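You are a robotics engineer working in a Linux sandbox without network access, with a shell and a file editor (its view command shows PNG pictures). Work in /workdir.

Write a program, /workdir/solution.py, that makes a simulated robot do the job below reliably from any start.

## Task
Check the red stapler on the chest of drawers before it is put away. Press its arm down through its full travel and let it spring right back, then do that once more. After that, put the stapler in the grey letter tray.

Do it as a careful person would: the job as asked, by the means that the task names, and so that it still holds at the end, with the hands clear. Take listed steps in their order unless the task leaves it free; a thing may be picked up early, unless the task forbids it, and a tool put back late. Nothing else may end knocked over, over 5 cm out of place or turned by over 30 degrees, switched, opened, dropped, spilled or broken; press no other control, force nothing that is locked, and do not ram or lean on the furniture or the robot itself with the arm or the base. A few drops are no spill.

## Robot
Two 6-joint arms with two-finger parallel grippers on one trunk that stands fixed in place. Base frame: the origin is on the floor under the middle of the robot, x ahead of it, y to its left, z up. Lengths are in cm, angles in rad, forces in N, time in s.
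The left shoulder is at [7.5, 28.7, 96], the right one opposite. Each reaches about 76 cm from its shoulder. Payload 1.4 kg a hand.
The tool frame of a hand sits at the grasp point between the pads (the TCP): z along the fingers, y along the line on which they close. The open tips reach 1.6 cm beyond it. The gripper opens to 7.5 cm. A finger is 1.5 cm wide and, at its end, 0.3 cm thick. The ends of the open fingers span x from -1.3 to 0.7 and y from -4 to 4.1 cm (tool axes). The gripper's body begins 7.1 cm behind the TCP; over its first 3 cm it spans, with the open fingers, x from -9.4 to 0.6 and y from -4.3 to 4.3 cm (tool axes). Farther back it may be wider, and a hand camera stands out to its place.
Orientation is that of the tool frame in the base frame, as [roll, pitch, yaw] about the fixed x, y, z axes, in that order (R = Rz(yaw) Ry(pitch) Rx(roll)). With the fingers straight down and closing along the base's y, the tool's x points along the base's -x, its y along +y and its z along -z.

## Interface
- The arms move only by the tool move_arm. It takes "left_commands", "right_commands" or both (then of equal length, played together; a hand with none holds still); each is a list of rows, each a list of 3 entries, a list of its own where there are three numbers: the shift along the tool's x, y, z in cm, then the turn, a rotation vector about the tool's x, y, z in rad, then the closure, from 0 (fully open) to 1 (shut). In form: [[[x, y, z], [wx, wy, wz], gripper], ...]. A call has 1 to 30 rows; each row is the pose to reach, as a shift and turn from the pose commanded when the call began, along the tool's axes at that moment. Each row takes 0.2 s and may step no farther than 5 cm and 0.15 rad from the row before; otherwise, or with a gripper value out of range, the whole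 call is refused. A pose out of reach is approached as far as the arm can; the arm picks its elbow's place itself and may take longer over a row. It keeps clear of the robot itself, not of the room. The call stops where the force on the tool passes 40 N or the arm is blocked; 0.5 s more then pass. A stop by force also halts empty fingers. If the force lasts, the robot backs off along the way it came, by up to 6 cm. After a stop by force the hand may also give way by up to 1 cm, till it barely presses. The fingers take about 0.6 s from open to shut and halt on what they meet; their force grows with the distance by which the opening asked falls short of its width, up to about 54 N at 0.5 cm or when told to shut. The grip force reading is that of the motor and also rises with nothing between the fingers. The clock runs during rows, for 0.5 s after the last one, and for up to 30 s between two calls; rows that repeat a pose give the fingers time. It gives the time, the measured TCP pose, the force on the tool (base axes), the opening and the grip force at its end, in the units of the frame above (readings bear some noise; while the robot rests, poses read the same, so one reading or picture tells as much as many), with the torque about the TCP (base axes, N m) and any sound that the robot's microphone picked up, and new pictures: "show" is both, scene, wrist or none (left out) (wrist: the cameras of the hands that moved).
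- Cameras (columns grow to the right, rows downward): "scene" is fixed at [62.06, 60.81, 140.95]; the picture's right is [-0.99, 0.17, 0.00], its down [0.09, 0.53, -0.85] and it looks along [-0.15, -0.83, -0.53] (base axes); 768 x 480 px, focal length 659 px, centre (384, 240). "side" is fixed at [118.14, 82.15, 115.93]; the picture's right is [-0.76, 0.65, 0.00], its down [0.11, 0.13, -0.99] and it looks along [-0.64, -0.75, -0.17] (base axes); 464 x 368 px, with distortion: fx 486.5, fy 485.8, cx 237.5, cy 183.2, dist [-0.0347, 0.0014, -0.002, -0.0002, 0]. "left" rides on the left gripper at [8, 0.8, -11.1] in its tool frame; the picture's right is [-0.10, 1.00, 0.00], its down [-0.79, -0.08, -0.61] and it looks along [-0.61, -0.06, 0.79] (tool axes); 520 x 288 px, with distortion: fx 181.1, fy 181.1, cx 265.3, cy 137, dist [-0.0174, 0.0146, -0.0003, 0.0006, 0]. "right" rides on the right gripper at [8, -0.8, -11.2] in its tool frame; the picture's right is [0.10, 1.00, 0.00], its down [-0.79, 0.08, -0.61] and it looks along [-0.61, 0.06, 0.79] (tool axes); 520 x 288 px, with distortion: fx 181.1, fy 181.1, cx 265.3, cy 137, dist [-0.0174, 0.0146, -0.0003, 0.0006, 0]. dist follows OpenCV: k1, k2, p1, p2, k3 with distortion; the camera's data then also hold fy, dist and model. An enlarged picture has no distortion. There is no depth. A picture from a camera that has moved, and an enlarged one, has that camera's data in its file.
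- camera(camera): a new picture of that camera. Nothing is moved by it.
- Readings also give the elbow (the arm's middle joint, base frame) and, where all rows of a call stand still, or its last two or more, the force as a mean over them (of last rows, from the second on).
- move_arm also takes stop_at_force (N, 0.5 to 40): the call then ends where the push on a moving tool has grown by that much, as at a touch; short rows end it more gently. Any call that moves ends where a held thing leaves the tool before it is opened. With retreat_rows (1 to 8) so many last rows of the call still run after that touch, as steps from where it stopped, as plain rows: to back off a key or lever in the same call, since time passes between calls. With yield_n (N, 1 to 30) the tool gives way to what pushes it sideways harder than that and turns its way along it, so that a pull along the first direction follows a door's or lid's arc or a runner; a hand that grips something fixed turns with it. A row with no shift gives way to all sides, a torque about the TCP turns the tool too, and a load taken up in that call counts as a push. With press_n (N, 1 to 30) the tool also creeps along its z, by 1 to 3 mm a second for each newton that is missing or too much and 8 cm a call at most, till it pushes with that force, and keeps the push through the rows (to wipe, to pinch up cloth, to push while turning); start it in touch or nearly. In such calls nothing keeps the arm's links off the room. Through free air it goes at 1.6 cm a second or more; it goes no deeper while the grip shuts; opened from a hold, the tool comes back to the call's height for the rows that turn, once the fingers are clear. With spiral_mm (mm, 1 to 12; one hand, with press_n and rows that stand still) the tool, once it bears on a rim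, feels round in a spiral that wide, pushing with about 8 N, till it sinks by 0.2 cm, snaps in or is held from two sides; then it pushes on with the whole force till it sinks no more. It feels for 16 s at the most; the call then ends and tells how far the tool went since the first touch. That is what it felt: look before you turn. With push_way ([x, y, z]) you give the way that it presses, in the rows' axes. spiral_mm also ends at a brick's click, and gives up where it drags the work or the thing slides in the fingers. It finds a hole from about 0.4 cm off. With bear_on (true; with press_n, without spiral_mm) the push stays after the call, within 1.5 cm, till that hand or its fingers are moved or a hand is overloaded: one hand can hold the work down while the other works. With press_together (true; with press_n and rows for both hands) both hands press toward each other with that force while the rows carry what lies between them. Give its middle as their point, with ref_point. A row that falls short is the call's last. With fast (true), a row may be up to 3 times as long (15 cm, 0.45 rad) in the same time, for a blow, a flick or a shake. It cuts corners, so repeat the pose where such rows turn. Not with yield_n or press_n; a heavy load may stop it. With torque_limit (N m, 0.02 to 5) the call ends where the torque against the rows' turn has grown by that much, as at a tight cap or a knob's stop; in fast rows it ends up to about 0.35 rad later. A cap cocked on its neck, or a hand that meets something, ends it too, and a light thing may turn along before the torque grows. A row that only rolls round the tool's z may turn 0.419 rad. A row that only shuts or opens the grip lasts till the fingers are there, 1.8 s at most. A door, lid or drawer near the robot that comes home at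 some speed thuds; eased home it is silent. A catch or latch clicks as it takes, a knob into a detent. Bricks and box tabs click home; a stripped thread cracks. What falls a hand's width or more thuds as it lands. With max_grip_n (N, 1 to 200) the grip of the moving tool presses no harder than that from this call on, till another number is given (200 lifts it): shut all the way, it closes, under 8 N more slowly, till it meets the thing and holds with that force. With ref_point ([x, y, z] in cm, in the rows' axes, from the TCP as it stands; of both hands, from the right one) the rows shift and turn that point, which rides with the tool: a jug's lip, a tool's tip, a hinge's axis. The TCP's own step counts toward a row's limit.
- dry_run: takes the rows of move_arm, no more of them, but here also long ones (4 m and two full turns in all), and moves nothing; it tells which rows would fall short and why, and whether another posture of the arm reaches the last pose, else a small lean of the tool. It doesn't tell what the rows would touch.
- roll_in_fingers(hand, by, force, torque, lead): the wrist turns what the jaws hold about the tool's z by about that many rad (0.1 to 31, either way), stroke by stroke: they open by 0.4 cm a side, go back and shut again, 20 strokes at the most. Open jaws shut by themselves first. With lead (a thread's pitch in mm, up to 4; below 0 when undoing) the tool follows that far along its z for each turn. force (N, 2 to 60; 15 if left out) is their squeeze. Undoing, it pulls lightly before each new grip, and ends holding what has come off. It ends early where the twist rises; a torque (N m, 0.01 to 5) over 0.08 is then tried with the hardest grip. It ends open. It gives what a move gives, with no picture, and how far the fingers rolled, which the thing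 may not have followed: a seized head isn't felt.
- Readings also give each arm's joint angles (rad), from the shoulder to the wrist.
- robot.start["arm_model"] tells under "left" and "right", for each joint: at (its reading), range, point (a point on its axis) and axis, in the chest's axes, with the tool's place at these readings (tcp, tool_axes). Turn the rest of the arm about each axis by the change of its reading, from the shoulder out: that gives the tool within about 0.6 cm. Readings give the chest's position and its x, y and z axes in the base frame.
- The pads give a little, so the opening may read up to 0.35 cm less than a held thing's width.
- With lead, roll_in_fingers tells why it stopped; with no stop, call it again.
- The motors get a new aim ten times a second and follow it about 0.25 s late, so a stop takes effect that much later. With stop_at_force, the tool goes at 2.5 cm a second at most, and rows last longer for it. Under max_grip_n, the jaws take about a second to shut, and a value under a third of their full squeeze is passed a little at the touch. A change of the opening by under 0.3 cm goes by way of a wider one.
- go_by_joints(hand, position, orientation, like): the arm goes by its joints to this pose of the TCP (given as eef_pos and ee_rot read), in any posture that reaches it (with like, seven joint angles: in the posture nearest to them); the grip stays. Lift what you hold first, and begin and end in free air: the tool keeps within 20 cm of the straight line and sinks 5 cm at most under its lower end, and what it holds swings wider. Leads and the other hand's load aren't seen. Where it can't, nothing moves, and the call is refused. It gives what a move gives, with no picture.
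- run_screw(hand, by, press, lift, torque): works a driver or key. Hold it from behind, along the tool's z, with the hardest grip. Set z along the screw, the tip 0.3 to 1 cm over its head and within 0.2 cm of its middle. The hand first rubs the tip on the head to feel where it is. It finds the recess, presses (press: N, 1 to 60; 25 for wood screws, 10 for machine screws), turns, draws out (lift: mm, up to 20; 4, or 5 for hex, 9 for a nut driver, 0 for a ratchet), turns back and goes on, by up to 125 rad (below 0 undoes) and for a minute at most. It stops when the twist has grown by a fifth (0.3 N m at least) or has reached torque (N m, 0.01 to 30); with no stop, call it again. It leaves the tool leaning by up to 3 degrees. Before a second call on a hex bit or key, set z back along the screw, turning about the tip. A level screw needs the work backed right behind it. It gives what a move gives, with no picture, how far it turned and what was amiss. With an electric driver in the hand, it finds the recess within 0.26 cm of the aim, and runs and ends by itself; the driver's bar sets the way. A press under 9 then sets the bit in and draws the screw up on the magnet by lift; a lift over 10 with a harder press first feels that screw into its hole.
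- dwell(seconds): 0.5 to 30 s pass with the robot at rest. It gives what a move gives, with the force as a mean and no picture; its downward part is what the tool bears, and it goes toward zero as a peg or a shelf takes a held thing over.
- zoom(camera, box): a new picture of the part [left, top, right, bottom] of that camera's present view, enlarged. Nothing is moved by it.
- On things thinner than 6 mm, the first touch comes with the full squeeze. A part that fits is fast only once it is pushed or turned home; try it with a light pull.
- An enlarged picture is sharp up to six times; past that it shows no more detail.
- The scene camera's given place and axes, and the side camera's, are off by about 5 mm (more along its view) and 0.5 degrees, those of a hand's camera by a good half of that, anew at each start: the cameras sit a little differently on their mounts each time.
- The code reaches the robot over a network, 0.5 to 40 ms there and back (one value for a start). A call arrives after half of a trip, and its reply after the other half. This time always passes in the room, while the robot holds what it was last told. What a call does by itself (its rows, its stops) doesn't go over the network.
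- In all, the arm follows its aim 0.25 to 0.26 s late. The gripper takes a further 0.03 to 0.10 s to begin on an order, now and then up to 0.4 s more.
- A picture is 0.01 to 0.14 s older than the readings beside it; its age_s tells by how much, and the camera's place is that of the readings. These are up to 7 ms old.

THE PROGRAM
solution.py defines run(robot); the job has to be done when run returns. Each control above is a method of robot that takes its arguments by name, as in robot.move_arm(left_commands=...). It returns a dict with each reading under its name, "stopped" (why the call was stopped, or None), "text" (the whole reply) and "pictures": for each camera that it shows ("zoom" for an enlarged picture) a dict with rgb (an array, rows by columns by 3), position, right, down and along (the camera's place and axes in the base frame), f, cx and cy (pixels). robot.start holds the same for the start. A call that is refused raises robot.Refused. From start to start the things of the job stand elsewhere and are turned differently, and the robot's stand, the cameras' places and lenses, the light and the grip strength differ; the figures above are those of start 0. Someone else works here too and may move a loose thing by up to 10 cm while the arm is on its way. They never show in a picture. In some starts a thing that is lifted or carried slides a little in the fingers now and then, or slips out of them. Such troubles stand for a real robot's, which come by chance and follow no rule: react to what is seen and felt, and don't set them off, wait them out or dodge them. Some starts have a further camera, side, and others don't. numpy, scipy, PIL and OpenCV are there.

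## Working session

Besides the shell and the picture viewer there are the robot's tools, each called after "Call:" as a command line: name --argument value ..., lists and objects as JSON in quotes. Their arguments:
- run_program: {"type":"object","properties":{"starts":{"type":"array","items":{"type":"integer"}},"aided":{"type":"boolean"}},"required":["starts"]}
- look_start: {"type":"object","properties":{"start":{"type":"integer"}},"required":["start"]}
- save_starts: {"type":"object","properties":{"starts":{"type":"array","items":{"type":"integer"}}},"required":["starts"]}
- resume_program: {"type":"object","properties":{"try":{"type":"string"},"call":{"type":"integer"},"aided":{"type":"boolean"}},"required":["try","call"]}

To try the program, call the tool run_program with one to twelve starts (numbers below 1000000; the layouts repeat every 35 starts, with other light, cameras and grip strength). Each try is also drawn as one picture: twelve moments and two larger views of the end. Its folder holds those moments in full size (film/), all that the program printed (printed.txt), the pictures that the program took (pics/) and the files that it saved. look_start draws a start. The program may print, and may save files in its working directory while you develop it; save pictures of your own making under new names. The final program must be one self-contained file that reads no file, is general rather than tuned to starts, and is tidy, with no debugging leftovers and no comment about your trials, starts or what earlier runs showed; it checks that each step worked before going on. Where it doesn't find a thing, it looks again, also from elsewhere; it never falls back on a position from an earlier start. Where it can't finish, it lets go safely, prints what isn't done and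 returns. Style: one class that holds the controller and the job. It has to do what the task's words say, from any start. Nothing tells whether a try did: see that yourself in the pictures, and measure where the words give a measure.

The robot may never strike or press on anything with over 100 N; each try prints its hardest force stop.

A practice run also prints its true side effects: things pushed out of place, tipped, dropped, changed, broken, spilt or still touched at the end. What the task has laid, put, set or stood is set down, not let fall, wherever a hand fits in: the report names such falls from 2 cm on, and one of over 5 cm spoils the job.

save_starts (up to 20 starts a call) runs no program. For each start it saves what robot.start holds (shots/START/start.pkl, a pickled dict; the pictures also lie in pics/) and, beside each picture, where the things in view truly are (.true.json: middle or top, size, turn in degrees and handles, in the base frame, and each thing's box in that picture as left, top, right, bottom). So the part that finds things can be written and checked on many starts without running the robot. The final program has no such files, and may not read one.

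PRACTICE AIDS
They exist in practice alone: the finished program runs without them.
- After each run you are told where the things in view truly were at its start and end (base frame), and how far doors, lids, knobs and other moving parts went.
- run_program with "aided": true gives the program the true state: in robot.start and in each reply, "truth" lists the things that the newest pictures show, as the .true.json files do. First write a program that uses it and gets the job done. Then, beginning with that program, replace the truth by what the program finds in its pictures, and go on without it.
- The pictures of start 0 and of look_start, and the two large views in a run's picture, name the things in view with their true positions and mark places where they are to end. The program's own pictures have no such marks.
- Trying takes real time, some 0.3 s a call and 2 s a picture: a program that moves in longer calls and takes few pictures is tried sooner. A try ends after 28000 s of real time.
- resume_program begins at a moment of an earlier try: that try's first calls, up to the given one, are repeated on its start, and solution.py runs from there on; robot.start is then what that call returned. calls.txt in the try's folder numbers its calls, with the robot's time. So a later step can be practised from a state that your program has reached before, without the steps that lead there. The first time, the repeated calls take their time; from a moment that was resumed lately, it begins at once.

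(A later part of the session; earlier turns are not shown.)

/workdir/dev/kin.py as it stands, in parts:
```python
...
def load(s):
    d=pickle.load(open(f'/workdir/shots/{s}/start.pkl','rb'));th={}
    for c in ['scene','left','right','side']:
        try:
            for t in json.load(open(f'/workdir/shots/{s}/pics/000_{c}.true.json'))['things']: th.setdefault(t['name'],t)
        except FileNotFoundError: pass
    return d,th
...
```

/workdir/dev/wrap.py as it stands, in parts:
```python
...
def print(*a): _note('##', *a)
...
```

```bash
cd /workdir/dev && cat p4_job.py && cat wrap.py && cat tr.sh
```

```text
# ---------------------------------------------------------------- the job

class StaplerJob:
    """Drives the left hand through the job, checking each step by sight and by feel."""

    TRAVEL_HEIGHT = TOP + 19.0

    def __init__(self, robot):
        self.robot = robot
        self.reading = robot.start
        self.cameras = [name for name in ("scene", "side") if name in robot.start["pictures"]]
        self.arm = arm_dimensions(robot.start, "left")
        self.bias = np.zeros(3)  # the hand's readings less the places that the fixed camera gives
        self.home = self.command = self.aim = pose_in(robot.start, "left")
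        self.effort = 0.0  # downward push that the command holds beyond the aim
        self.adrift = False  # after a stop, the command is only roughly known
        self.opening = FULL_OPENING
        self.stapler = self.tray = None
        self.staplers_seen, self.trays_seen = {}, {}
        self.newly_surveyed = False
        self.slope = 0.0  # of the stapler's arm at the last close look
        self.held = None  # the stapler in the tool frame
        self.hold_error = np.zeros(3)
        self.presses = 0

    # ------------------------------------------------------------ moving

    def measured(self):
        place, axes = pose_in(self.reading, "left")
        return place - self.bias, axes

    def tip_height(self):
        place, axes = self.measured()
        return place[2] + axes[2] @ FINGERTIP

    def lag(self):
        """How far the hand stands above its aim."""
        return self.measured()[0][2] - self.aim[0][2]

    def joints(self):
        return joint_lines(self.robot.start["arm_model"]["left"], self.reading["left_joint angles"])

    def add_bias(self, error):
        self.bias = self.bias + error
        self.aim = (self.aim[0] - error, self.aim[1])
        self.arm["shoulder"] = self.arm["shoulder"] - error

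    def play(self, steps):
        """Run through the steps (place, axes, effort); False if the robot stopped short."""
        joints, (origin, frame) = self.joints(), self.command
        commands = [bearing_down(joints, place + self.bias, axes, effort) for place, axes, effort in steps]
        closure = float(1 - self.opening / FULL_OPENING)
        self.reading = self.robot.move_arm(left_commands=[
            [(frame.T @ (place - origin)).tolist(), turn_of(frame.T @ axes).tolist(), closure]
            for place, axes in commands])
        if self.reading["stopped"] or "out of reach" in self.reading["text"]:
            self.command, self.aim, self.effort = pose_in(self.reading, "left"), self.measured(), 0.0
            self.adrift = True
            return False
        self.command, self.aim, self.effort = commands[-1], steps[-1][:2], steps[-1][2]
        return True

    def move(self, place, axes=None, effort=None, pace=1.2):
        """Ease along a straight line, kept within reach, at about pace cm or N a row."""
        (origin, frame), push = self.aim, self.effort
        swing = np.zeros(3) if axes is None else turn_of(axes @ frame.T)
        more = 0.0 if effort is None else effort - push
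        rows = int(max((np.linalg.norm(place - origin) + abs(more)) / pace, np.linalg.norm(swing) / 0.06)) + 3
        legs = -(-rows // 30)
        for leg in range(legs):
            steps = []
            for share in (leg + eased(-(-rows // legs))) / legs:
                turned = turn(share * swing) @ frame
                reached = within_reach(self.arm, origin + share * (place - origin), turned)
                steps.append((reached, turned, push + share * more))
            if not self.play(steps):
                return False
        return True

    def rise(self, by, **how):
        return self.move(self.aim[0] + by * UP, **how)

    def travel(self, place, axes):
        """Go to a pose by way of a height at which the hand clears what stands on the chest."""
        near = np.linalg.norm((place - self.aim[0])[:2]) < 10 and np.linalg.norm(turn_of(axes @ self.aim[1].T)) < 0.6
        height = height_over_tray(self.aim[1]) + 2.5 if near else self.TRAVEL_HEIGHT
        if height > self.aim[0][2] + 1:
            self.rise(height - self.aim[0][2])
        self.move(np.r_[place[:2], max(height, place[2])], axes, pace=1.2 if near else 2.0)
        if height > place[2]:
            self.move(place, axes)

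    def line_up(self, place, axes):
        """Go to a pose and take out the level error that the soft joints leave."""
        if self.adrift:
            self.reading = self.robot.go_by_joints(
                hand="left", position=self.command[0].tolist(), like=self.reading["left_joint angles"],
                orientation=Rotation.from_matrix(self.command[1]).as_euler("xyz").tolist())
            self.adrift = False
        self.move(place, axes, pace=0.8)
        for _ in range(3):
            error = (place - self.measured()[0]) * [1, 1, 0]
            if abs(error @ self.stapler["axes"][:, 1]) < 0.25 and np.linalg.norm(error) < 0.6:
                break
            self.move(self.aim[0] + error)

    def set_opening(self, opening):
        self.opening = opening
        self.play([(*self.aim, self.effort)] * 4)

    def park_right_hand(self):
        """Draw the idle hand back toward its shoulder if it hangs where the left arm must pass."""
        place, axes = pose_in(self.reading, "right")
        parked = arm_dimensions(self.robot.start, "right")["shoulder"] + [16, 7, 3]
        if place[1] > parked[1]:
            rows = [[(share * axes.T @ (parked - place)).tolist(), [0, 0, 0], 0] for share in eased(12)]
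            self.reading = self.robot.move_arm(right_commands=rows)

    # ------------------------------------------------------------ looking

    def view(self, camera):
        view = make_view(self.robot.camera(camera=camera)["pictures"][camera])
        return dict(view, position=view["position"] - self.bias) if camera == "left" else view

    def close_up(self, camera, stapler):
        """An enlarged view from a fixed camera, just wide enough for the stapler."""
        picture = self.robot.start["pictures"][camera]
        half = 10.5 * picture["f"] / np.linalg.norm(middle_of(stapler) - picture["position"])
        size = np.array(picture["rgb"].shape[1::-1])
        centre = project(picture, middle_of(stapler)).clip(half, size - half)
        box = np.r_[centre - half, centre + half].round().astype(int).tolist()
        return make_view(self.robot.zoom(camera=camera, box=box)["pictures"]["zoom"])

    def look_from_afar(self):
        self.staplers_seen, self.trays_seen = {}, {}
        for camera in self.cameras:
            view = self.view(camera)
            match, tray = find_tray(view)
            if match > 0.5:
                self.trays_seen[camera] = tray
            stapler = find_stapler(view)
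            if stapler:
                self.staplers_seen[camera] = find_stapler(self.close_up(camera, stapler)) or stapler

    def survey(self):
        """Find the stapler and the tray, with the hand out of the way; if need be, from elsewhere."""
        ahead = [(self.arm["shoulder"] + 40 * level_way(yaw) + 5 * UP, tool_axes(heading, 0.1))
                 for yaw, heading in ((-0.55, -0.55), (0.0, -0.8))]
        for place, axes in [(self.home[0] - self.bias, self.home[1])] + ahead:
            if np.linalg.norm(place - self.aim[0]) > 1:
                self.travel(place, axes)
            self.look_from_afar()
            for camera, tray in self.trays_seen.items():
                if camera in self.staplers_seen:
                    self.stapler, self.tray, self.newly_surveyed = self.staplers_seen[camera], tray, True
                    return
        raise RuntimeError("the stapler and the tray could not both be found")

    def tray_stayed(self):
        """False, with the tray's place brought up to date, if it has been moved."""
        found = {camera: find_tray(self.view(camera), spot) for camera, spot in self.trays_seen.items()}
        camera = max(found, key=lambda name: found[name][0])
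        change = found[camera][1] - self.trays_seen[camera]
        if np.linalg.norm(change[:2]) < 1.0 and abs(np.sin(change[2])) < 0.06:
            return True
        self.tray = self.tray + change
        self.trays_seen = {name: spot + change for name, spot in self.trays_seen.items()}
        return False

    def fit_from_hand(self, guess, doubt):
        view = self.view("left")
        fits = [fit_stapler(view, outline, guess, doubt) for outline in red_outlines(view)]
        fits = [fit for fit in fits if fit["filled"] > 0.7 and fit["on_edge"] > 0.55]
        return min(fits, key=lambda fit: fit["cost"], default=None)

    def look_closely(self):
        """Match hand and stapler through the hand's camera; False if the stapler is not where it was."""
        was = middle_of(self.stapler)
        fit = self.fit_from_hand(stapler_at(was, self.stapler["axes"]), FROM_HAND)
        if not fit or fit["axes"][:, 0] @ self.stapler["axes"][:, 0] < np.cos(0.25):
            return False
        error = middle_of(fit) - was
        if np.linalg.norm(error[:2]) < 6:
            of_hand = error if self.newly_surveyed else error * UP
            self.add_bias(of_hand)
            self.stapler = stapler_at(was + error - of_hand, turn(UP * yaw_of(fit["axes"][:, 0])))
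            self.slope, self.newly_surveyed = fit["axes"][2, 0], False
        return np.linalg.norm(error[:2]) < 2.8

    def travel_seen(self, pressed):
        """The most travel that these fixed cameras' views show against new ones, or None if it was hidden."""
        travels = []
        for camera, view in pressed.items():
            known = self.staplers_seen[camera]
            at_rest = refit_stapler(self.close_up(camera, known), known, FROM_AFAR)
            down = at_rest and refit_stapler(view, at_rest, ONLY_TRAVEL)
            if down:
                travels.append(down["travel"])
        return max(travels, default=None)

    def choose(self, plan):
        style, cost = plan(self.arm, self.stapler, self.tray)
        return style

    def approach(self, plan, pose_of, hover):
        """Bring the hand over the stapler, starting over whenever something has been moved meanwhile."""
        for _ in range(6):
            axes = pose_of(self.stapler, self.choose(plan))[1]
            lookout = self.stapler["place"] - 3.0 * level_way(yaw_of(axes[:, 2]))
            self.opening = FULL_OPENING
            self.travel(np.r_[lookout[:2], height_over_tray(axes) + 4.0], axes)
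            if self.look_closely() and self.tray_stayed():
                style = self.choose(plan)
                self.opening = style[4] if plan is plan_grip else 0.0
                place, axes = pose_of(self.stapler, style)
                self.move(place + hover * UP, axes, pace=0.8)
                if self.look_closely():
                    return style
            self.survey()
        raise RuntimeError("the hand could not be lined up with the stapler")

    # ------------------------------------------------------------ pressing

    def press_twice(self):
        style = None
        for _ in range(5):
            if style is None:
                style = self.approach(plan_press, press_pose, 2.5)
            at_rest = self.slope
            went_through = self.stroke(style)
            in_place = self.look_closely()
            if in_place and at_rest - self.slope > FULL_TRAVEL / 2:
                raise RuntimeError("the stapler's arm did not spring back")
            self.presses += went_through
            if not in_place:
                self.survey()
            if self.presses == 2:
                return
            if not (went_through and in_place):
                style = None
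        raise RuntimeError("the stapler's arm did not go through its travel")

    def stroke(self, style):
        """Press the arm down to its stop and lift off again; True if it went all the way."""
        touch, axes = press_pose(self.stapler, style)
        bottom = press_pose(self.stapler, style, FULL_TRAVEL)[0]
        self.line_up(touch + 1.2 * UP, axes)
        correction = (self.aim[0] - touch) * [1, 1, 0]
        firm = min(10.5, JOINT_GIVE / np.abs(give_per_newton(self.joints(), axes)).max())
        heard = stalled = False
        for share in (0.85, 1.0, 1.15, 1.3):
            height = self.tip_height()
            blocked = not self.move(bottom + correction, effort=share * firm, pace=1.0)
            stalled = blocked or heard or height - self.tip_height() < 0.25
            heard = heard or "thud" in self.reading["text"]
            if stalled:
                break
        on_arm = -1.5 < self.lag() < 2.5
        pressed = {} if heard else {name: self.close_up(name, seen) for name, seen in self.staplers_seen.items()}
        self.move(touch + correction + 3.5 * UP, axes, effort=0.0, pace=1.6)
        travel = self.travel_seen(pressed)
        return bool(on_arm and stalled if travel is None else travel > 0.88 * FULL_TRAVEL)

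    # ------------------------------------------------------------ putting away

    def still_held(self):
        """Feel whether the stapler is between the fingers, and see how it sits there now."""
        if not 2.4 < self.reading["left_grip_width"] < 4.6:
            self.held = None
            return False
        fit = self.fit_from_hand(carried(self.held, *self.measured()), IN_FINGERS)
        if fit:
            self.held = relative(fit, *self.measured())
        return True

    def hold(self):
        """The lean that levels the held stapler, the TCP's height over its sole, and how far ahead its middle is."""
        fingers = self.held["axes"][2]
        along, _, height = -self.held["place"] @ self.held["axes"]
        return np.array([np.arctan2(abs(fingers[0]), -fingers[2]), height, -along * np.sign(fingers[0])]) - self.hold_error

    def grip(self):
        style = self.approach(plan_grip, grip_pose, 5.2)
        place, axes = grip_pose(self.stapler, style)
        self.line_up(place + 4.6 * UP, axes)
        self.rise(-5.0, pace=0.6)
        if self.lag() > 2.2:
            return False
        self.set_opening(0.0)
        self.held, self.hold_error = relative(self.stapler, *self.measured()), np.zeros(3)
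        if self.still_held():
            height = self.measured()[0][2] - self.stapler["place"][2]
            self.hold_error[:2] = self.hold()[:2] - [style[2], height]
        return self.held is not None

    def lift_clear(self):
        """Raise the stapler over the tray's rim, and higher again if it slides down in the fingers."""
        for _ in range(3):
            missing = TOP + TRAY_WALL + 5.0 + self.hold()[1] - self.aim[0][2]
            if missing < 0.8:
                break
            self.rise(missing, effort=-STAPLER_WEIGHT)
            if not self.still_held():
                return False
        return True

    def resting_pose(self):
        lean, height, ahead = self.hold()
        return plan_set_down(self.arm, self.tray, lean, height, [ahead])[0][1:]

    def carry(self):
        """Bring the stapler into the tray and rest it on the floor there; False if it was lost."""
        for _ in range(4):
            if not self.lift_clear():
                return False
            place, axes = self.resting_pose()
            self.move(np.r_[place[:2], self.aim[0][2]], axes, pace=1.6)
            if not self.still_held():
                return False
            if not self.tray_stayed():
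                continue
            place, axes = self.resting_pose()
            self.move(place + 2.0 * UP, axes, pace=0.9)
            if not self.still_held():
                return False
            if self.lag() < 2.0 and self.tray_stayed() and self.rest_on(TOP + TRAY_FLOOR):
                return True
        raise RuntimeError("the stapler could not be brought down in the tray")

    def rest_on(self, level):
        """Lower the stapler till its weight is taken over; False if that was not at this level."""
        self.rise(level + self.hold()[1] - self.aim[0][2], effort=0.5, pace=0.6)
        for _ in range(4):
            height = self.tip_height()
            self.rise(0.0, effort=self.effort + 0.9)
            if height - self.tip_height() < 0.35:
                break
        return self.lag() < 2.0

    def let_go(self):
        if self.held:
            left = carried(self.held, *self.measured())
            self.stapler = stapler_at(np.r_[middle_of(left)[:2], TOP + TRAY_FLOOR + ARM_MIDDLE[2]],
                                      turn(UP * yaw_of(left["axes"][:, 0])))
        self.set_opening(max(self.opening, 6.2))
        self.held = None
        self.rise(max(TOP + 13.0 - self.aim[0][2], 0.0), effort=0.0, pace=1.0)

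    def lies_in_tray(self):
        corners = grid([-1, 1], [-1, 1], [0]) * np.r_[STAPLER_HALF, 0] @ self.stapler["axes"].T + self.stapler["place"]
        return outside_box(seen_from(self.tray, corners), TRAY_HALF).max() < 0

    def put_away(self):
        for _ in range(5):
            set_down = self.grip() and self.carry()
            self.let_go()
            if set_down and self.look_closely():
                self.travel(self.home[0] - self.bias, self.home[1])
                if self.tray_stayed() and self.lies_in_tray():
                    return
            self.survey()
            if set_down and self.lies_in_tray():
                return
        raise RuntimeError("the stapler could not be carried into the tray")

    def run(self):
        try:
            self.survey()
            self.park_right_hand()
            self.press_twice()
            self.put_away()
            print("Done: the stapler was pressed twice and lies in the letter tray.")
        except (RuntimeError, self.robot.Refused) as problem:
            print(f"Stopped: {problem}")


def run(robot):
    StaplerJob(robot).run()


# ======== practice logging wrapper
import pickle as _pk, traceback as _tb, inspect as _insp
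np.set_printoptions(precision=2, suppress=True, linewidth=200)
_run = run
_lines = []
def _note(*a): _lines.append(' '.join(str(x) for x in a))
_print = print
def print(*a): _note('##', *a)
class _Spy:
    def __init__(s, r): s._r = r; s.start = r.start; s.Refused = r.Refused; s.log = [('start', {}, r.start)]
    def __getattr__(s, name):
        def call(**kw):
            rep = getattr(s._r, name)(**kw)
            fr = _insp.currentframe().f_back; who = []; job = None
            while fr:
                if isinstance(fr.f_locals.get('self'), StaplerJob): who.append(fr.f_code.co_name); job = fr.f_locals['self']
                fr = fr.f_back
            who = [w for w in who if w not in ('play', 'move', 'run', 'view', 'g', '_fit', 'rise', 'fit_from_hand', 'put_away', 'press_twice')][:2]
            s.log.append((name, dict(kw, who=who, bias=job.bias.copy(), stapler=job.stapler, tray=job.tray), rep)); n = len(s.log) - 1
            tr = ''
            if rep.get('truth'):
                T = rep['truth']; T = {t['name']: t for t in (T['things'] if isinstance(T, dict) else T)}
                if 'stapler' in T: tr = f"T{T['stapler']['centre']} y{T['stapler']['yaw']} t{T['stapler']['tilt']} z{T['stapler']['foot_top_z'][0]} a{T.get('stapler arm', {}).get('now')}"
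            if 'left_eef_pos' in rep:
                poses = _insp.currentframe().f_back.f_locals.get('steps'); p = np.array(rep['left_eef_pos'])
                p = p - job.bias; e = p - poses[-1][0] if poses and 'left_commands' in kw else ''
                extra = [l for l in rep['text'].split('\n') if not l.startswith(('left_', 'right_', 'chest', 'time', 'left joints allow', 'right joints allow'))]
                _note(n, rep['time'], '<'.join(who), p, 'e', e, f'E{poses[-1][2]:.1f}' if poses else '', 'Fz', rep['left_wrist_force'][2], 'w', rep['left_grip_width'], tr, *(['!!', rep['stopped'], extra] if extra or rep['stopped'] else []))
            else: _note(n, name, kw.get('camera'), '<'.join(who), tr)
            return rep
        return call
_fh = StaplerJob.fit_from_hand
def _fit(self, guess, *a):
    f = _fh(self, guess, *a)
    _note('   hand', f and f"{middle_of(f)} d{middle_of(f) - middle_of(guess)} {np.degrees(turn_of(guess['axes'].T @ f['axes'])).round(1)} c{f['cost']:.0f} e{f['on_edge']:.2f} f{f['filled']:.2f} v{f['in_view']:.2f}")
    return f
StaplerJob.fit_from_hand = _fit
_fs = find_stapler
def find_stapler(*a):
    f = _fs(*a)
    _note('   far', f and f"{f['place']} {Rotation.from_matrix(f['axes']).as_euler('xyz', degrees=True).round()} b{badness(f):.0f} c{f['cost']:.0f} e{f['on_edge']:.2f} f{f['filled']:.2f} v{f['in_view']:.2f}")
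    return f
_ev = []
def _spy(name, show):
    f = getattr(StaplerJob, name)
    def g(self, *a, **k):
        r = f(self, *a, **k); t = show(self, r, *a)
        _note('   >', name, r, t)
        if r is not None and np.ndim(r) == 0 and not r: _ev.append(f"{name}@{len(self.robot.log) - 1}")
        return r
    setattr(StaplerJob, name, g)
_spy('choose', lambda s, r, *a: '')
_spy('stroke', lambda s, r, *a: _ev.append('P') or '')
_spy('tray_stayed', lambda s, r: s.tray)
_spy('look_closely', lambda s, r: s.bias)
def _h(s, r):
    if r: _ev.append(f"h{s.hold()[1]:.1f}/{np.degrees(s.hold()[0]):.0f}")
    return r and s.hold()
_spy('still_held', _h)
_spy('rest_on', lambda s, r, *a: '')
_spy('grip', lambda s, r, *a: s.hold_error)
_spy('lies_in_tray', lambda s, r: seen_from(s.tray, s.stapler['place']))
_ft = find_tray
def find_tray(*a):
    f = _ft(*a); _note('   tray', round(f[0], 2), f[1]); return f
def run(robot):
    spy = _Spy(robot)
    try: _run(spy)
    except Exception: print('CRASH', _tb.format_exc())
    finally:
        _pk.dump(spy.log, open('log.pkl', 'wb')); open('trace.txt', 'w').write('\n'.join(_lines) + '\n')
        _print([l for l in _lines if l.startswith('##')][-1][:300].replace(': the stapler was pressed twice and lies in the letter tray.', ''), *_ev, *[f'STOP@{n}' for n, l in enumerate(spy.log) if l[2].get('stopped') or 'out of reach' in l[2].get('text', '')])
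#!/bin/bash
# tr.sh run first last
awk -v a=$2 -v b=$3 '{ if ($1 ~ /^[0-9]+$/ && substr($0,1,1)!=" ") n=$1; if (n>=a && n<=b) print }' /workdir/runs/$1/trace.txt | grep -vE "^[0-9]+ (zoom|camera)" | sed "s/!! None \['stops so far: [0-9]*'\]//; s/the commanded pose is now.*//" | cut -c1-${4:-230}
```

```bash
cd /workdir/dev && cat kin.py && cat tplan.py && cat ttray2.py && cat x_block.py && ls ../runs && nproc
```

```text
import numpy as np, pickle, json
from scipy.spatial.transform import Rotation as Rot
def rotm(axis,a):
    x,y,z=axis; K=np.array([[0,-z,y],[z,0,-x],[-y,x,0]])
    return np.eye(3)+np.sin(a)*K+(1-np.cos(a))*K@K
class Arm:
    def __init__(s,start,hand):
        m=start['arm_model'][hand]
        s.idx=[i for i in range(7) if np.linalg.norm(m['axis'][i])>.5]
        C=np.array(start['chest axes']).T; c=np.array(start['chest position'])
        s.q0=np.array(m['at'])[s.idx]; s.lim=np.array(m['range'])[s.idx]
        s.pt=np.array(m['point'])[s.idx]@C.T+c
        ax=np.array(m['axis'])[s.idx]@C.T; s.ax=ax/np.linalg.norm(ax,axis=1)[:,None]
        s.p0=C@np.array(m['tcp'])+c; s.R0=Rot.from_matrix(C@np.array(m['tool_axes']).T).as_matrix()
    def fk(s,q):
        R=np.eye(3);t=np.zeros(3);P=[];A=[]
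        for i in range(6):
            P.append(R@s.pt[i]+t);A.append(R@s.ax[i])
            Ri=rotm(s.ax[i],q[i]-s.q0[i]); t=t+R@(s.pt[i]-Ri@s.pt[i]); R=R@Ri
        p=R@s.p0+t;P=np.array(P);A=np.array(A)
        J=np.vstack([np.cross(A,p-P).T,A.T])
        return p,R@s.R0,J,P
    def ik(s,p,R,q=None):
        q=np.array([.4,.9,2.2,.6,1.57,0.]) if q is None else q.copy()
        W=np.array([1,1,1,20,20,20])
        for it in range(60):
            pp,RR,J,_=s.fk(q)
            e=np.r_[p-pp,Rot.from_matrix(R@RR.T).as_rotvec()]*W
            if np.linalg.norm(e)<.02: return q,True
            J=J*W[:,None]
            dq=np.linalg.solve(J.T@J+.3*np.eye(6),J.T@e)
            q=np.clip(q+dq*min(1,.4/np.abs(dq).max()),s.lim[:,0],s.lim[:,1])
        return q,False
def toolR(head,tilt):
    d=np.array([np.cos(head),np.sin(head),0]);u=np.array([0,0,1.])
    z=d*np.sin(tilt)-u*np.cos(tilt); y=np.cross(u,d); return np.c_[np.cross(y,z),y,z]
def load(s):
    d=pickle.load(open(f'/workdir/shots/{s}/start.pkl','rb'));th={}
    for c in ['scene','left','right','side']:
        try:
            for t in json.load(open(f'/workdir/shots/{s}/pics/000_{c}.true.json'))['things']: th.setdefault(t['name'],t)
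        except FileNotFoundError: pass
    return d,th
if __name__=='__main__':
  np.set_printoptions(precision=2,suppress=True,linewidth=200)
  for s in range(35):
    d,th=load(s);out=[]
    for hand in('left','right'):
        A=Arm(d,hand)
        yaw=np.radians(th['stapler']['yaw']);c=np.array(th['stapler']['centre'])
        h=yaw if np.cos(yaw)*(c[0]-6)+np.sin(yaw)*(c[1]-A.pt[0][1])>0 else yaw+np.pi
        def mint(p,h):
            for t in range(0,91,3):
                q,ok=A.ik(p,toolR(h,np.radians(t)))
                if ok and q[2]<2.75: return t
        tc=np.array(th['letter tray']['centre']);hp=np.array(th['stapler arm']['handles'][0])
        rad=lambda p:np.arctan2(p[1]-A.pt[0][1],p[0]-6)
        out.append((hand,'grasp',mint(np.r_[c[:2],82.5],h),'press',mint(hp,h),mint(hp,rad(hp)),'tray',mint(tc,rad(tc))))
    print(s,round(np.degrees((yaw+np.pi/2)%np.pi-np.pi/2)),out)
def things(rep):
    T=rep.get('truth') or [];T=T['things'] if isinstance(T,dict) else T
    return {t['name']:t for t in T}
def log(r): return pickle.load(open(f'/workdir/runs/{r}/log.pkl','rb'))
from kin import *
from sol import *
import time
np.set_printoptions(precision=1,suppress=True,linewidth=200)
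for s in range(35):
    d,th=load(s);arm=arm_dimensions(d,'left');st=th['stapler'];t=th['letter tray'];t0=time.time()
    S=dict(place=np.r_[st['centre'][:2],80],axes=turn(UP*np.radians(st['yaw']+180)));tray=np.r_[t['centre'][:2],np.radians(t['yaw'])]
    a,c0=plan_press(arm,S,tray);p,R=press_pose(S,a)
    o=f"{s} P {a[0]} {np.degrees(a[1:]).round().astype(int)} c{c0:.1f} r{spare_reach(arm,p+3*UP,R):.1f} {np.array(room_around(p-2*UP,R,0,tray))}"
    g,c1=plan_grip(arm,S,tray);p,R=grip_pose(S,g)
    o+=f" G {g[0]} {np.degrees(g[1:3]).round().astype(int)} {g[3:]} c{c1:.1f} r{spare_reach(arm,p+5*UP,R):.1f} {np.array(room_around(p,R,g[4],tray))}"
    c,p,R=plan_set_down(arm,tray,g[2],g[3],[-g[0]*np.sign(np.cos(g[1]))])[0]
    if max(c0,c1,c)>1.2:print(o+f" S c{c:.1f} r{spare_reach(arm,p+5*UP,R):.1f} {np.array(room_around(p,R,6,tray))}")
print(time.time()-t0)
from kin import *
from sol import *
from multiprocessing import Pool
np.set_printoptions(precision=1,suppress=True,linewidth=200)
def one(s):
    d,th=load(s);t=th['letter tray'];T=np.r_[t['centre'][:2],np.radians(t['yaw'])];out=[]
    for c in ('scene','side'):
        if c not in d['pictures']:continue
        v=make_view(d['pictures'][c]);m,spot=find_tray(v);st=find_stapler(v)
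        off=st['place'][:2]-th['stapler']['centre'][:2] if st else np.zeros(2)
        out.append((s,c,round(m,2),seen_from(T,spot[:2]),seen_from(T,spot[:2]-off),round(np.degrees((spot[2]-T[2]+np.pi/2)%(2*np.pi)-np.pi/2)),st is not None))
    return out
if __name__=='__main__':
    import sys,os
    S=sorted(int(x) for x in os.listdir('/workdir/shots') if int(x)>=int(sys.argv[1]))
    R=[o for r in Pool(8).map(one,S) for o in r]
    for c in('scene','side'):
        E=np.array([o[4] for o in R if o[1]==c and o[6]]);print(c,len(E),'mean',E.mean(0),'rms',np.sqrt((E**2).mean(0)),'flips',sum(abs(o[5])>90 for o in R if o[1]==c),'min match',min(o[2] for o in R if o[1]==c))
    for o in R:
        if np.abs(o[4]).max()>1.3 or abs((o[5]+90)%180-90)>3 or (not o[6] and o[1]=='scene'):print(*o)
def _stroke(self, style):
    style = style.copy(); style[0] = max(style[0], 2.5)
    touch, axes = press_pose(self.stapler, style)
    bottom = press_pose(self.stapler, style, FULL_TRAVEL)[0]
    self.line_up(touch + 1.2 * UP, axes)
    top = self.aim[0]; way = bottom - touch - 1.2 * UP
    joints = joint_lines(self.robot.start["arm_model"]["left"], self.reading["left_joint angles"])
    aim_at = lambda e: bearing_down(joints, top + way * min(e / 6.0, 1.0), axes, e)
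    effort = 0
    for harder in list(np.arange(2, 7, 1.0)) + list(np.arange(7, 19, 0.5)):
        ok = self.play([aim_at(effort + s * (harder - effort)) for s in eased(4)]); effort = harder
        p, R = self.measured(); a = aim_at(effort)
        print('E', effort, ok, round(np.linalg.norm(p - a[0]), 2), round(np.linalg.norm(turn_of(R.T @ a[1])), 3), self.stapler["axes"].T @ (self.fingertip() - bottom - axes @ FINGERTIP), self.reading['left_wrist_force'][2], [t['now'] for t in self.reading['truth'] if t['name']=='stapler arm'] if isinstance(self.reading['truth'], list) else [t['now'] for t in self.reading['truth']['things'] if t['name']=='stapler arm'], 'thud' in self.reading['text'])
        if not ok: break
    self.rise(5); self.rise(-1)
    print('before sync', self.measured()[0] - self.aim[0], turn_of(self.measured()[1].T @ self.aim[1]))
    self.reading = self.robot.go_by_joints(hand="left", position=(self.aim[0] + self.bias).tolist(), orientation=Rotation.from_matrix(self.aim[1]).as_euler("xyz").tolist(), like=self.reading["left_joint angles"])
    self.rise(3); self.rise(-3)
    print('after sync', self.measured()[0] - self.aim[0], turn_of(self.measured()[1].T @ self.aim[1]))
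    return False
StaplerJob.stroke = _stroke
003_start2
004_start0
004_start16
004_start28
004_start32
004_start4
005_start5
006_start0
006_start14
006_start22
007_start0
007_start14
007_start22
007_start25
007_start8
008_start22
008_start6
009_start0
009_start11
009_start16
009_start2
009_start22
009_start25
009_start4
009_start6
2
```

```bash
cd /workdir/dev && ./tr.sh 009_start22 0 200 260
```

```text
   tray 0.86 [ 57.75 -15.     7.08]
   far [69.36  2.12 80.  ] [ -0.   0. -22.] b14 c9 e0.90 f0.98 v1.02
   far [69.41  2.13 80.  ] [ -0.   0. -22.] b9 c3 e1.00 f0.99 v1.00
   tray 0.7 [ 57.75 -15.75   3.96]
   far [68.76  1.51 80.  ] [ -0.   0. -25.] b14 c5 e1.00 f0.92 v1.08
   far [68.75  1.62 80.  ] [  0.   0. -22.] b8 c2 e1.00 f0.97 v0.99
5 6.9 park_right_hand [ 30.17  14.25 102.16] e   Fz -0.3 w 7.5 T[69.2, 1.8, 81.6] y158.0 t0 z80.0 a-0.0
   > choose [4.   6.11 1.15 0.87] 
6 10.8 travel<approach [ 48.25   9.01 100.94] e [-0.26  0.04  0.36] E0.0 Fz 0.1 w 7.5 T[69.2, 1.8, 81.6] y158.0 t0 z80.0 a-0.0
7 14.5 travel<approach [66.47  3.68 99.2 ] e [-0.39 -0.03  0.2 ] E0.0 Fz 0.6 w 7.5 T[69.2, 1.8, 81.6] y158.0 t0 z80.0 a-0.0
8 16.2 travel<approach [66.8   3.51 95.27] e [-0.06 -0.2   1.03] E0.0 Fz 1.5 w 7.5 T[69.2, 1.8, 81.6] y158.0 t0 z80.0 a-0.0
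   hand [69.    1.53 84.28] d[-0.42 -0.6   0.08] [ 0.3  0.1 -0.5] c5 e0.95 f0.97 v0.87
   > look_closely True [-0.42 -0.6   0.08]
   tray 0.67 [ 57.75 -15.     7.08]
   tray 0.58 [ 57.75 -15.75   3.96]
   > tray_stayed True [ 57.75 -15.     7.08]
   > choose [4.   6.11 1.15 0.87] 
12 19.9 approach [72.07  1.28 89.9 ] e [0.07 0.14 0.69] E0.0 Fz 0.0 w 0.0 T[69.2, 1.8, 81.6] y158.0 t0 z80.0 a-0.0
   hand [69.46  2.1  84.34] d[ 0.04 -0.03  0.14] [ 0.7  1.3 -1.2] c4 e0.99 f0.98 v0.90
   > look_closely True [-0.42 -0.6   0.22]
14 21.3 line_up<stroke [72.16  1.12 89.22] e [0.14 0.07 1.31] E0.0 Fz 2.4 w 0.0 T[69.2, 1.8, 81.6] y158.0 t0 z80.0 a-0.0
15 23.9 stroke [72.44  0.88 84.94] e [ 0.01  0.01 -0.17] E5.1 Fz 6.1 w 0.0 T[69.2, 1.8, 81.6] y158.0 t0 z80.0 a9.0 !! None ['heard: thud']
16 25.0 stroke [72.52  0.88 84.88] e [ 0.09  0.01 -0.23] E5.9 Fz 4.2 w 0.0 T[69.2, 1.8, 81.6] y158.0 t0 z80.0 a9.0
17 27.4 stroke [71.79  1.14 88.52] e [-0.23  0.09 -1.69] E0.0 Fz -4.3 w 0.0 T[69.2, 1.8, 81.6] y158.0 t0 z80.0 a-0.0
   > stroke True 
   hand [69.53  2.19 84.33] d[0.07 0.09 0.13] [-0.3  1.   0.1] c5 e1.00 f0.97 v0.89
   > look_closely True [-0.42 -0.6   0.35]
19 29.0 line_up<stroke [72.17  1.13 88.61] e [ 0.08 -0.01  0.7 ] E0.0 Fz 1.3 w 0.0 T[69.2, 1.8, 81.6] y158.0 t0 z80.0 a-0.0
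20 31.6 stroke [72.4   0.95 84.81] e [-0.1  -0.02 -0.31] E5.1 Fz 6.1 w 0.0 T[69.2, 1.8, 81.6] y158.0 t0 z80.0 a9.0 !! None ['heard: thud']
21 32.7 stroke [72.45  0.92 84.73] e [-0.05 -0.05 -0.39] E6.0 Fz 6.3 w 0.0 T[69.2, 1.8, 81.6] y158.0 t0 z80.0 a9.0
22 35.0 stroke [71.92  1.21 88.52] e [-0.17  0.07 -1.69] E0.0 Fz -1.9 w 0.0 T[69.2, 1.8, 81.6] y158.0 t0 z80.0 a-0.0
   > stroke True 
   hand [69.54  2.31 84.15] d[ 0.02  0.12 -0.05] [ 0.1  1.3 -0.1] c4 e1.00 f0.97 v0.89
   > look_closely True [-0.42 -0.6   0.3 ]
   > choose [-3.   -0.1   0.89  3.51  6.5 ] 
24 38.3 travel<approach [71.7   1.25 97.57] e [ 0.06 -0.11 -1.43] E0.0 Fz -1.1 w 7.5 T[69.2, 1.8, 81.6] y158.0 t0 z80.0 a-0.0
25 42.6 travel<approach [64.61  4.6  98.16] e [-0.02 -0.15 -0.84] E0.0 Fz 4.0 w 7.5 T[69.2, 1.8, 81.6] y158.0 t0 z80.0 a-0.0
26 44.9 travel<approach [66.62  3.74 92.29] e [-0.31 -0.04  0.41] E0.0 Fz -1.1 w 7.5 T[69.2, 1.8, 81.6] y158.0 t0 z80.0 a-0.0
   hand [69.85  2.18 83.85] d[ 0.31 -0.13 -0.36] [0.2 0.1 1.3] c4 e1.00 f0.96 v0.54
   > look_closely True [-0.42 -0.6  -0.06]
   tray 0.68 [ 57.75 -15.     7.08]
   tray 0.59 [ 57.75 -15.75   3.96]
   > tray_stayed True [ 57.75 -15.     7.08]
   > choose [-3.   -0.1   0.89  3.51  6.5 ] 
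30 48.0 approach<grip [67.13  3.39 89.47] e [0.05 0.08 0.76] E0.0 Fz 1.5 w 6.49 T[69.2, 1.8, 81.6] y158.0 t0 z80.0 a-0.0
   hand [69.91  1.89 84.1 ] d[ 0.06 -0.28 -0.11] [-0.9  1.9 -1.1] c5 e0.97 f0.96 v0.78
   > look_closely True [-0.42 -0.6  -0.16]
32 49.2 line_up<grip [67.13  3.28 88.76] e [-0.03  0.2   0.65] E0.0 Fz -0.3 w 6.49 T[69.2, 1.8, 81.6] y158.0 t0 z80.0 a-0.0
33 52.0 grip [67.6   3.07 84.68] e [ 0.44 -0.01  1.57] E0.0 Fz 2.3 w 6.49 T[69.2, 1.8, 81.6] y158.0 t0 z80.0 a-0.0
34 53.7 set_opening<grip [67.85  2.95 84.67] e [ 0.69 -0.13  1.56] E0.0 Fz 2.1 w 3.54 T[69.3, 1.4, 81.7] y153.0 t2 z80.0 a0.0
   hand [70.02  1.81 83.82] d[ 0.1  -0.09 -0.38] [ 1.6  8.9 -3.3] c11 e0.83 f0.95 v0.57
   > still_held True [1.09 4.66 2.55]
   > grip True [ 0.2  -0.01  0.  ]
36 57.4 lift_clear<carry [66.11  3.6  95.23] e [ 0.37 -0.1  -0.94] E-2.3 Fz -3.6 w 3.52 T[67.4, 2.0, 91.9] y152.0 t3 z89.9 a-0.0
   hand [68.35  2.41 94.34] d[ 0.13 -0.05  0.09] [ 0.5 -2.1  0.4] c10 e0.83 f0.95 v0.60
   > still_held True [0.85 4.65 2.65]
38 60.8 carry [52.47 -9.48 95.44] e [ 0.08  0.27 -0.73] E-2.3 Fz -0.6 w 3.5 T[53.5, -11.3, 91.6] y139.0 t7 z89.1 a-0.0
   hand [ 54.45 -11.1   93.94] d[ 0.07 -0.01 -0.52] [-0.5  2.7 -0.7] c11 e0.83 f0.95 v0.59
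   > still_held True [0.9  5.02 2.86]
   tray 0.77 [ 57.75 -15.     7.08]
   tray 0.7 [ 57.75 -15.75   3.96]
   > tray_stayed True [ 57.75 -15.     7.08]
42 64.4 carry [52.38 -9.63 88.39] e [-0.01  0.12  0.98] E-2.3 Fz 0.5 w 3.5 T[53.5, -11.7, 84.8] y139.0 t4 z82.8 a-0.0
   hand [ 54.41 -11.34  86.94] d[-0.02 -0.02 -0.13] [ 0.2  1.7 -0.3] c12 e0.81 f0.95 v0.57
   > still_held True [0.93 5.06 2.91]
   tray 0.8 [ 57.75 -15.     7.08]
   tray 0.65 [ 57.75 -15.75   3.96]
   > tray_stayed True [ 57.75 -15.     7.08]
46 67.5 rest_on<carry [52.1  -9.38 85.57] e [-0.29  0.37  0.12] E0.5 Fz 1.9 w 3.5 T[53.3, -11.5, 82.2] y139.0 t3 z80.4 a2.0
47 68.6 rest_on<carry [52.08 -9.42 85.4 ] e [-0.31  0.33 -0.05] E1.4 Fz 2.1 w 3.5 T[53.3, -11.4, 82.2] y139.0 t3 z80.4 a2.9
   > rest_on True 
48 70.2 set_opening<let_go [52.05 -9.41 85.28] e [-0.34  0.34 -0.17] E1.4 Fz 2.7 w 6.21 T[53.3, -11.4, 82.0] y139.0 t0 z80.4 a-0.0
49 72.9 let_go [52.29 -9.59 91.59] e [-0.1   0.16 -1.41] E0.0 Fz -3.1 w 6.21 T[53.3, -11.4, 82.0] y139.0 t0 z80.4 a-0.0
   hand [ 54.06 -11.29  84.75] d[-0.02 -0.19  0.15] [ 0.3 -0.7 -0.5] c4 e0.99 f0.94 v0.59
   > look_closely True [-0.42 -0.6  -0.01]
51 75.2 travel [52.44 -9.71 98.03] e [ 0.05  0.04 -0.97] E0.0 Fz -2.1 w 6.21 T[53.3, -11.4, 82.0] y139.0 t0 z80.4 a-0.0
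52 79.9 travel [ 30.42  14.87 102.11] e [-0.16  0.03 -0.05] E0.0 Fz -3.0 w 6.21 T[53.3, -11.4, 82.0] y139.0 t0 z80.4 a-0.0
   tray 0.76 [ 57.75 -15.     7.08]
   tray 0.66 [ 57.75 -15.75   3.96]
   > tray_stayed True [ 57.75 -15.     7.08]
   > lies_in_tray True [0.06 5.23]
## Done: the stapler was pressed twice and lies in the letter tray.
```

```bash
cd /workdir/dev && python3 -c "
from kin import *
d,th=load(25)
for k,t in th.items(): print(k,{a:b for a,b in t.items() if a!='name'})
import collections
c=collections.Counter()
for s in range(35):
    d,th=load(s); c.update(th.keys())
    st=np.array(th['stapler']['centre'][:2])
    print(s,st,th['stapler']['yaw'],*[(k[:5],(np.array(t['centre'][:2])-st).round().tolist()) for k,t in th.items() if 'centre' in t and 'stapler' not in k and t['centre'][2]>79])
print(c)
"
```

```text
stapler arm {'centre': [57.6, 13.7, 84.1], 'handles': [[55.7, 17.4, 85.6]], 'moves': 'turns', 'axis': [-0.89, -0.46, 0.0], 'pivot': [60.3, 8.6, 82.4], 'now': -0.0, 'shut_open': [0.0, 9.0], 'box': [282, 196, 303, 250]}
stapler {'centre': [57.6, 13.9, 81.6], 'size': [15.0, 3.8, 3.2], 'yaw': -62.0, 'tilt': 0, 'foot_top_z': [80.0, 83.2], 'box': [284, 205, 306, 262]}
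tray {'top': [49.6, -11.3, 80.4], 'size': [24.0, 33.0], 'yaw': -154.0}
letter tray {'centre': [49.6, -11.3, 83.2], 'size': [25.5, 34.5, 6.5], 'yaw': -154.0, 'tilt': 0, 'foot_top_z': [80.0, 86.5], 'box': [318, 99, 441, 224]}
0 [65.9  1.4] 150.0 ('lette', [-20.0, -10.0])
1 [62.9 10.6] -47.0 ('lette', [-16.0, -15.0])
2 [55.7  3.5] -41.0 ('lette', [-9.0, -16.0]) ('cream', [6.0, 12.0])
3 [67.9  9.3] 133.0 ('lette', [-18.0, -18.0])
4 [64.5 -0.1] 135.0 ('lette', [-16.0, -9.0]) ('cream', [-2.0, 16.0])
5 [62.8  5.1] 140.0 ('lette', [-11.0, -17.0])
6 [64.8  4.7] -28.0 ('lette', [-10.0, -18.0])
7 [63.4 14. ] 135.0 ('lette', [-12.0, -22.0])
8 [66.3  8. ] -69.0 ('lette', [-9.0, -22.0])
9 [61.6 16.8] -179.0 ('lette', [-4.0, -26.0])
10 [72.6 12.5] -25.0 ('lette', [-15.0, -17.0])
11 [66.4  0.2] 174.0 ('lette', [-15.0, -15.0])
12 [66.5 16.2] -47.0 ('lette', [-10.0, -26.0])
13 [59.3 15.2] -46.0 ('lette', [-3.0, -27.0]) ('cream', [7.0, 4.0])
14 [58.8  7.6] 127.0 ('lette', [-3.0, -21.0]) ('cream', [7.0, 4.0])
15 [57.9  4.6] -15.0 ('lette', [-7.0, -20.0])
16 [58.3  2.8] 130.0 ('lette', [-3.0, -21.0])
17 [63.5  8.8] -50.0 ('lette', [-13.0, -15.0])
18 [63.6  7.8] -42.0 ('lette', [-8.0, -23.0])
19 [61.5  4.8] -37.0 ('lette', [-12.0, -17.0]) ('cream', [1.0, 11.0])
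20 [65.  16.8] -31.0 ('lette', [-9.0, -24.0])
21 [62.2 10.3] 119.0 ('lette', [-12.0, -20.0]) ('cream', [3.0, 8.0])
22 [69.2  1.8] 158.0 ('lette', [-11.0, -17.0])
23 [62.2  5.2] 116.0 ('lette', [-11.0, -20.0])
24 [65.1  7.1] 142.0 ('lette', [-9.0, -22.0])
25 [57.6 13.9] -62.0 ('lette', [-8.0, -25.0])
26 [62.1  8.3] -62.0 ('lette', [-4.0, -28.0])
27 [59.2 12.5] -48.0 ('lette', [-5.0, -24.0])
28 [55.1 10.7] 37.0 ('lette', [-0.0, -27.0])
29 [59.  10.4] -32.0 ('lette', [-4.0, -28.0])
30 [70.3  8.1] -2.0 ('index', [-7.0, 19.0]) ('lette', [-5.0, -21.0])
31 [59.5  4.7] -56.0 ('lette', [-4.0, -22.0])
32 [63.9 13.6] -67.0 ('lette', [-3.0, -25.0])
33 [67.7  7.8] -52.0 ('lette', [-14.0, -16.0])
34 [57.3 12.2] 117.0 ('lette', [-6.0, -21.0]) ('cream', [9.0, 7.0])
Counter({'stapler arm': 35, 'stapler': 35, 'tray': 35, 'letter tray': 35, 'cream paper creaser': 7, 'index card': 1})
```

```bash
cd /workdir/dev && sed -i 's/Pool(8)/Pool(2)/' ttray2.py && time OMP_NUM_THREADS=1 python3 ttray2.py 0
```

```text
scene 75 mean [-0.1  0.1] rms [0.4 0.4] flips 6 min match 0.48
side 72 mean [-0.1 -0.1] rms [0.6 0.5] flips 2 min match 0.52
26 side 0.6 [0.6 0.5] [-1.9 -2.6] 0 True
44 side 0.75 [-1.9 -0.6] [-1.7 -0.5] 0 True
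48 scene 0.48 [-0.3 -0.4] [ 0.1 -1.8] 1 True
59 side 0.65 [ 3.9 -0.4] [ 1.6 -0. ] 180 True
60 side 0.81 [-0.5 -1.8] [-0.6 -1.4] -1 True
64 side 0.76 [ 0.6 -0.4] [-1.4 -0.5] 1 True
81 side 0.72 [-1.1  0.2] [1.5 0.6] 0 True
real	1m22.665s
user	2m32.989s
sys	0m0.884s
```

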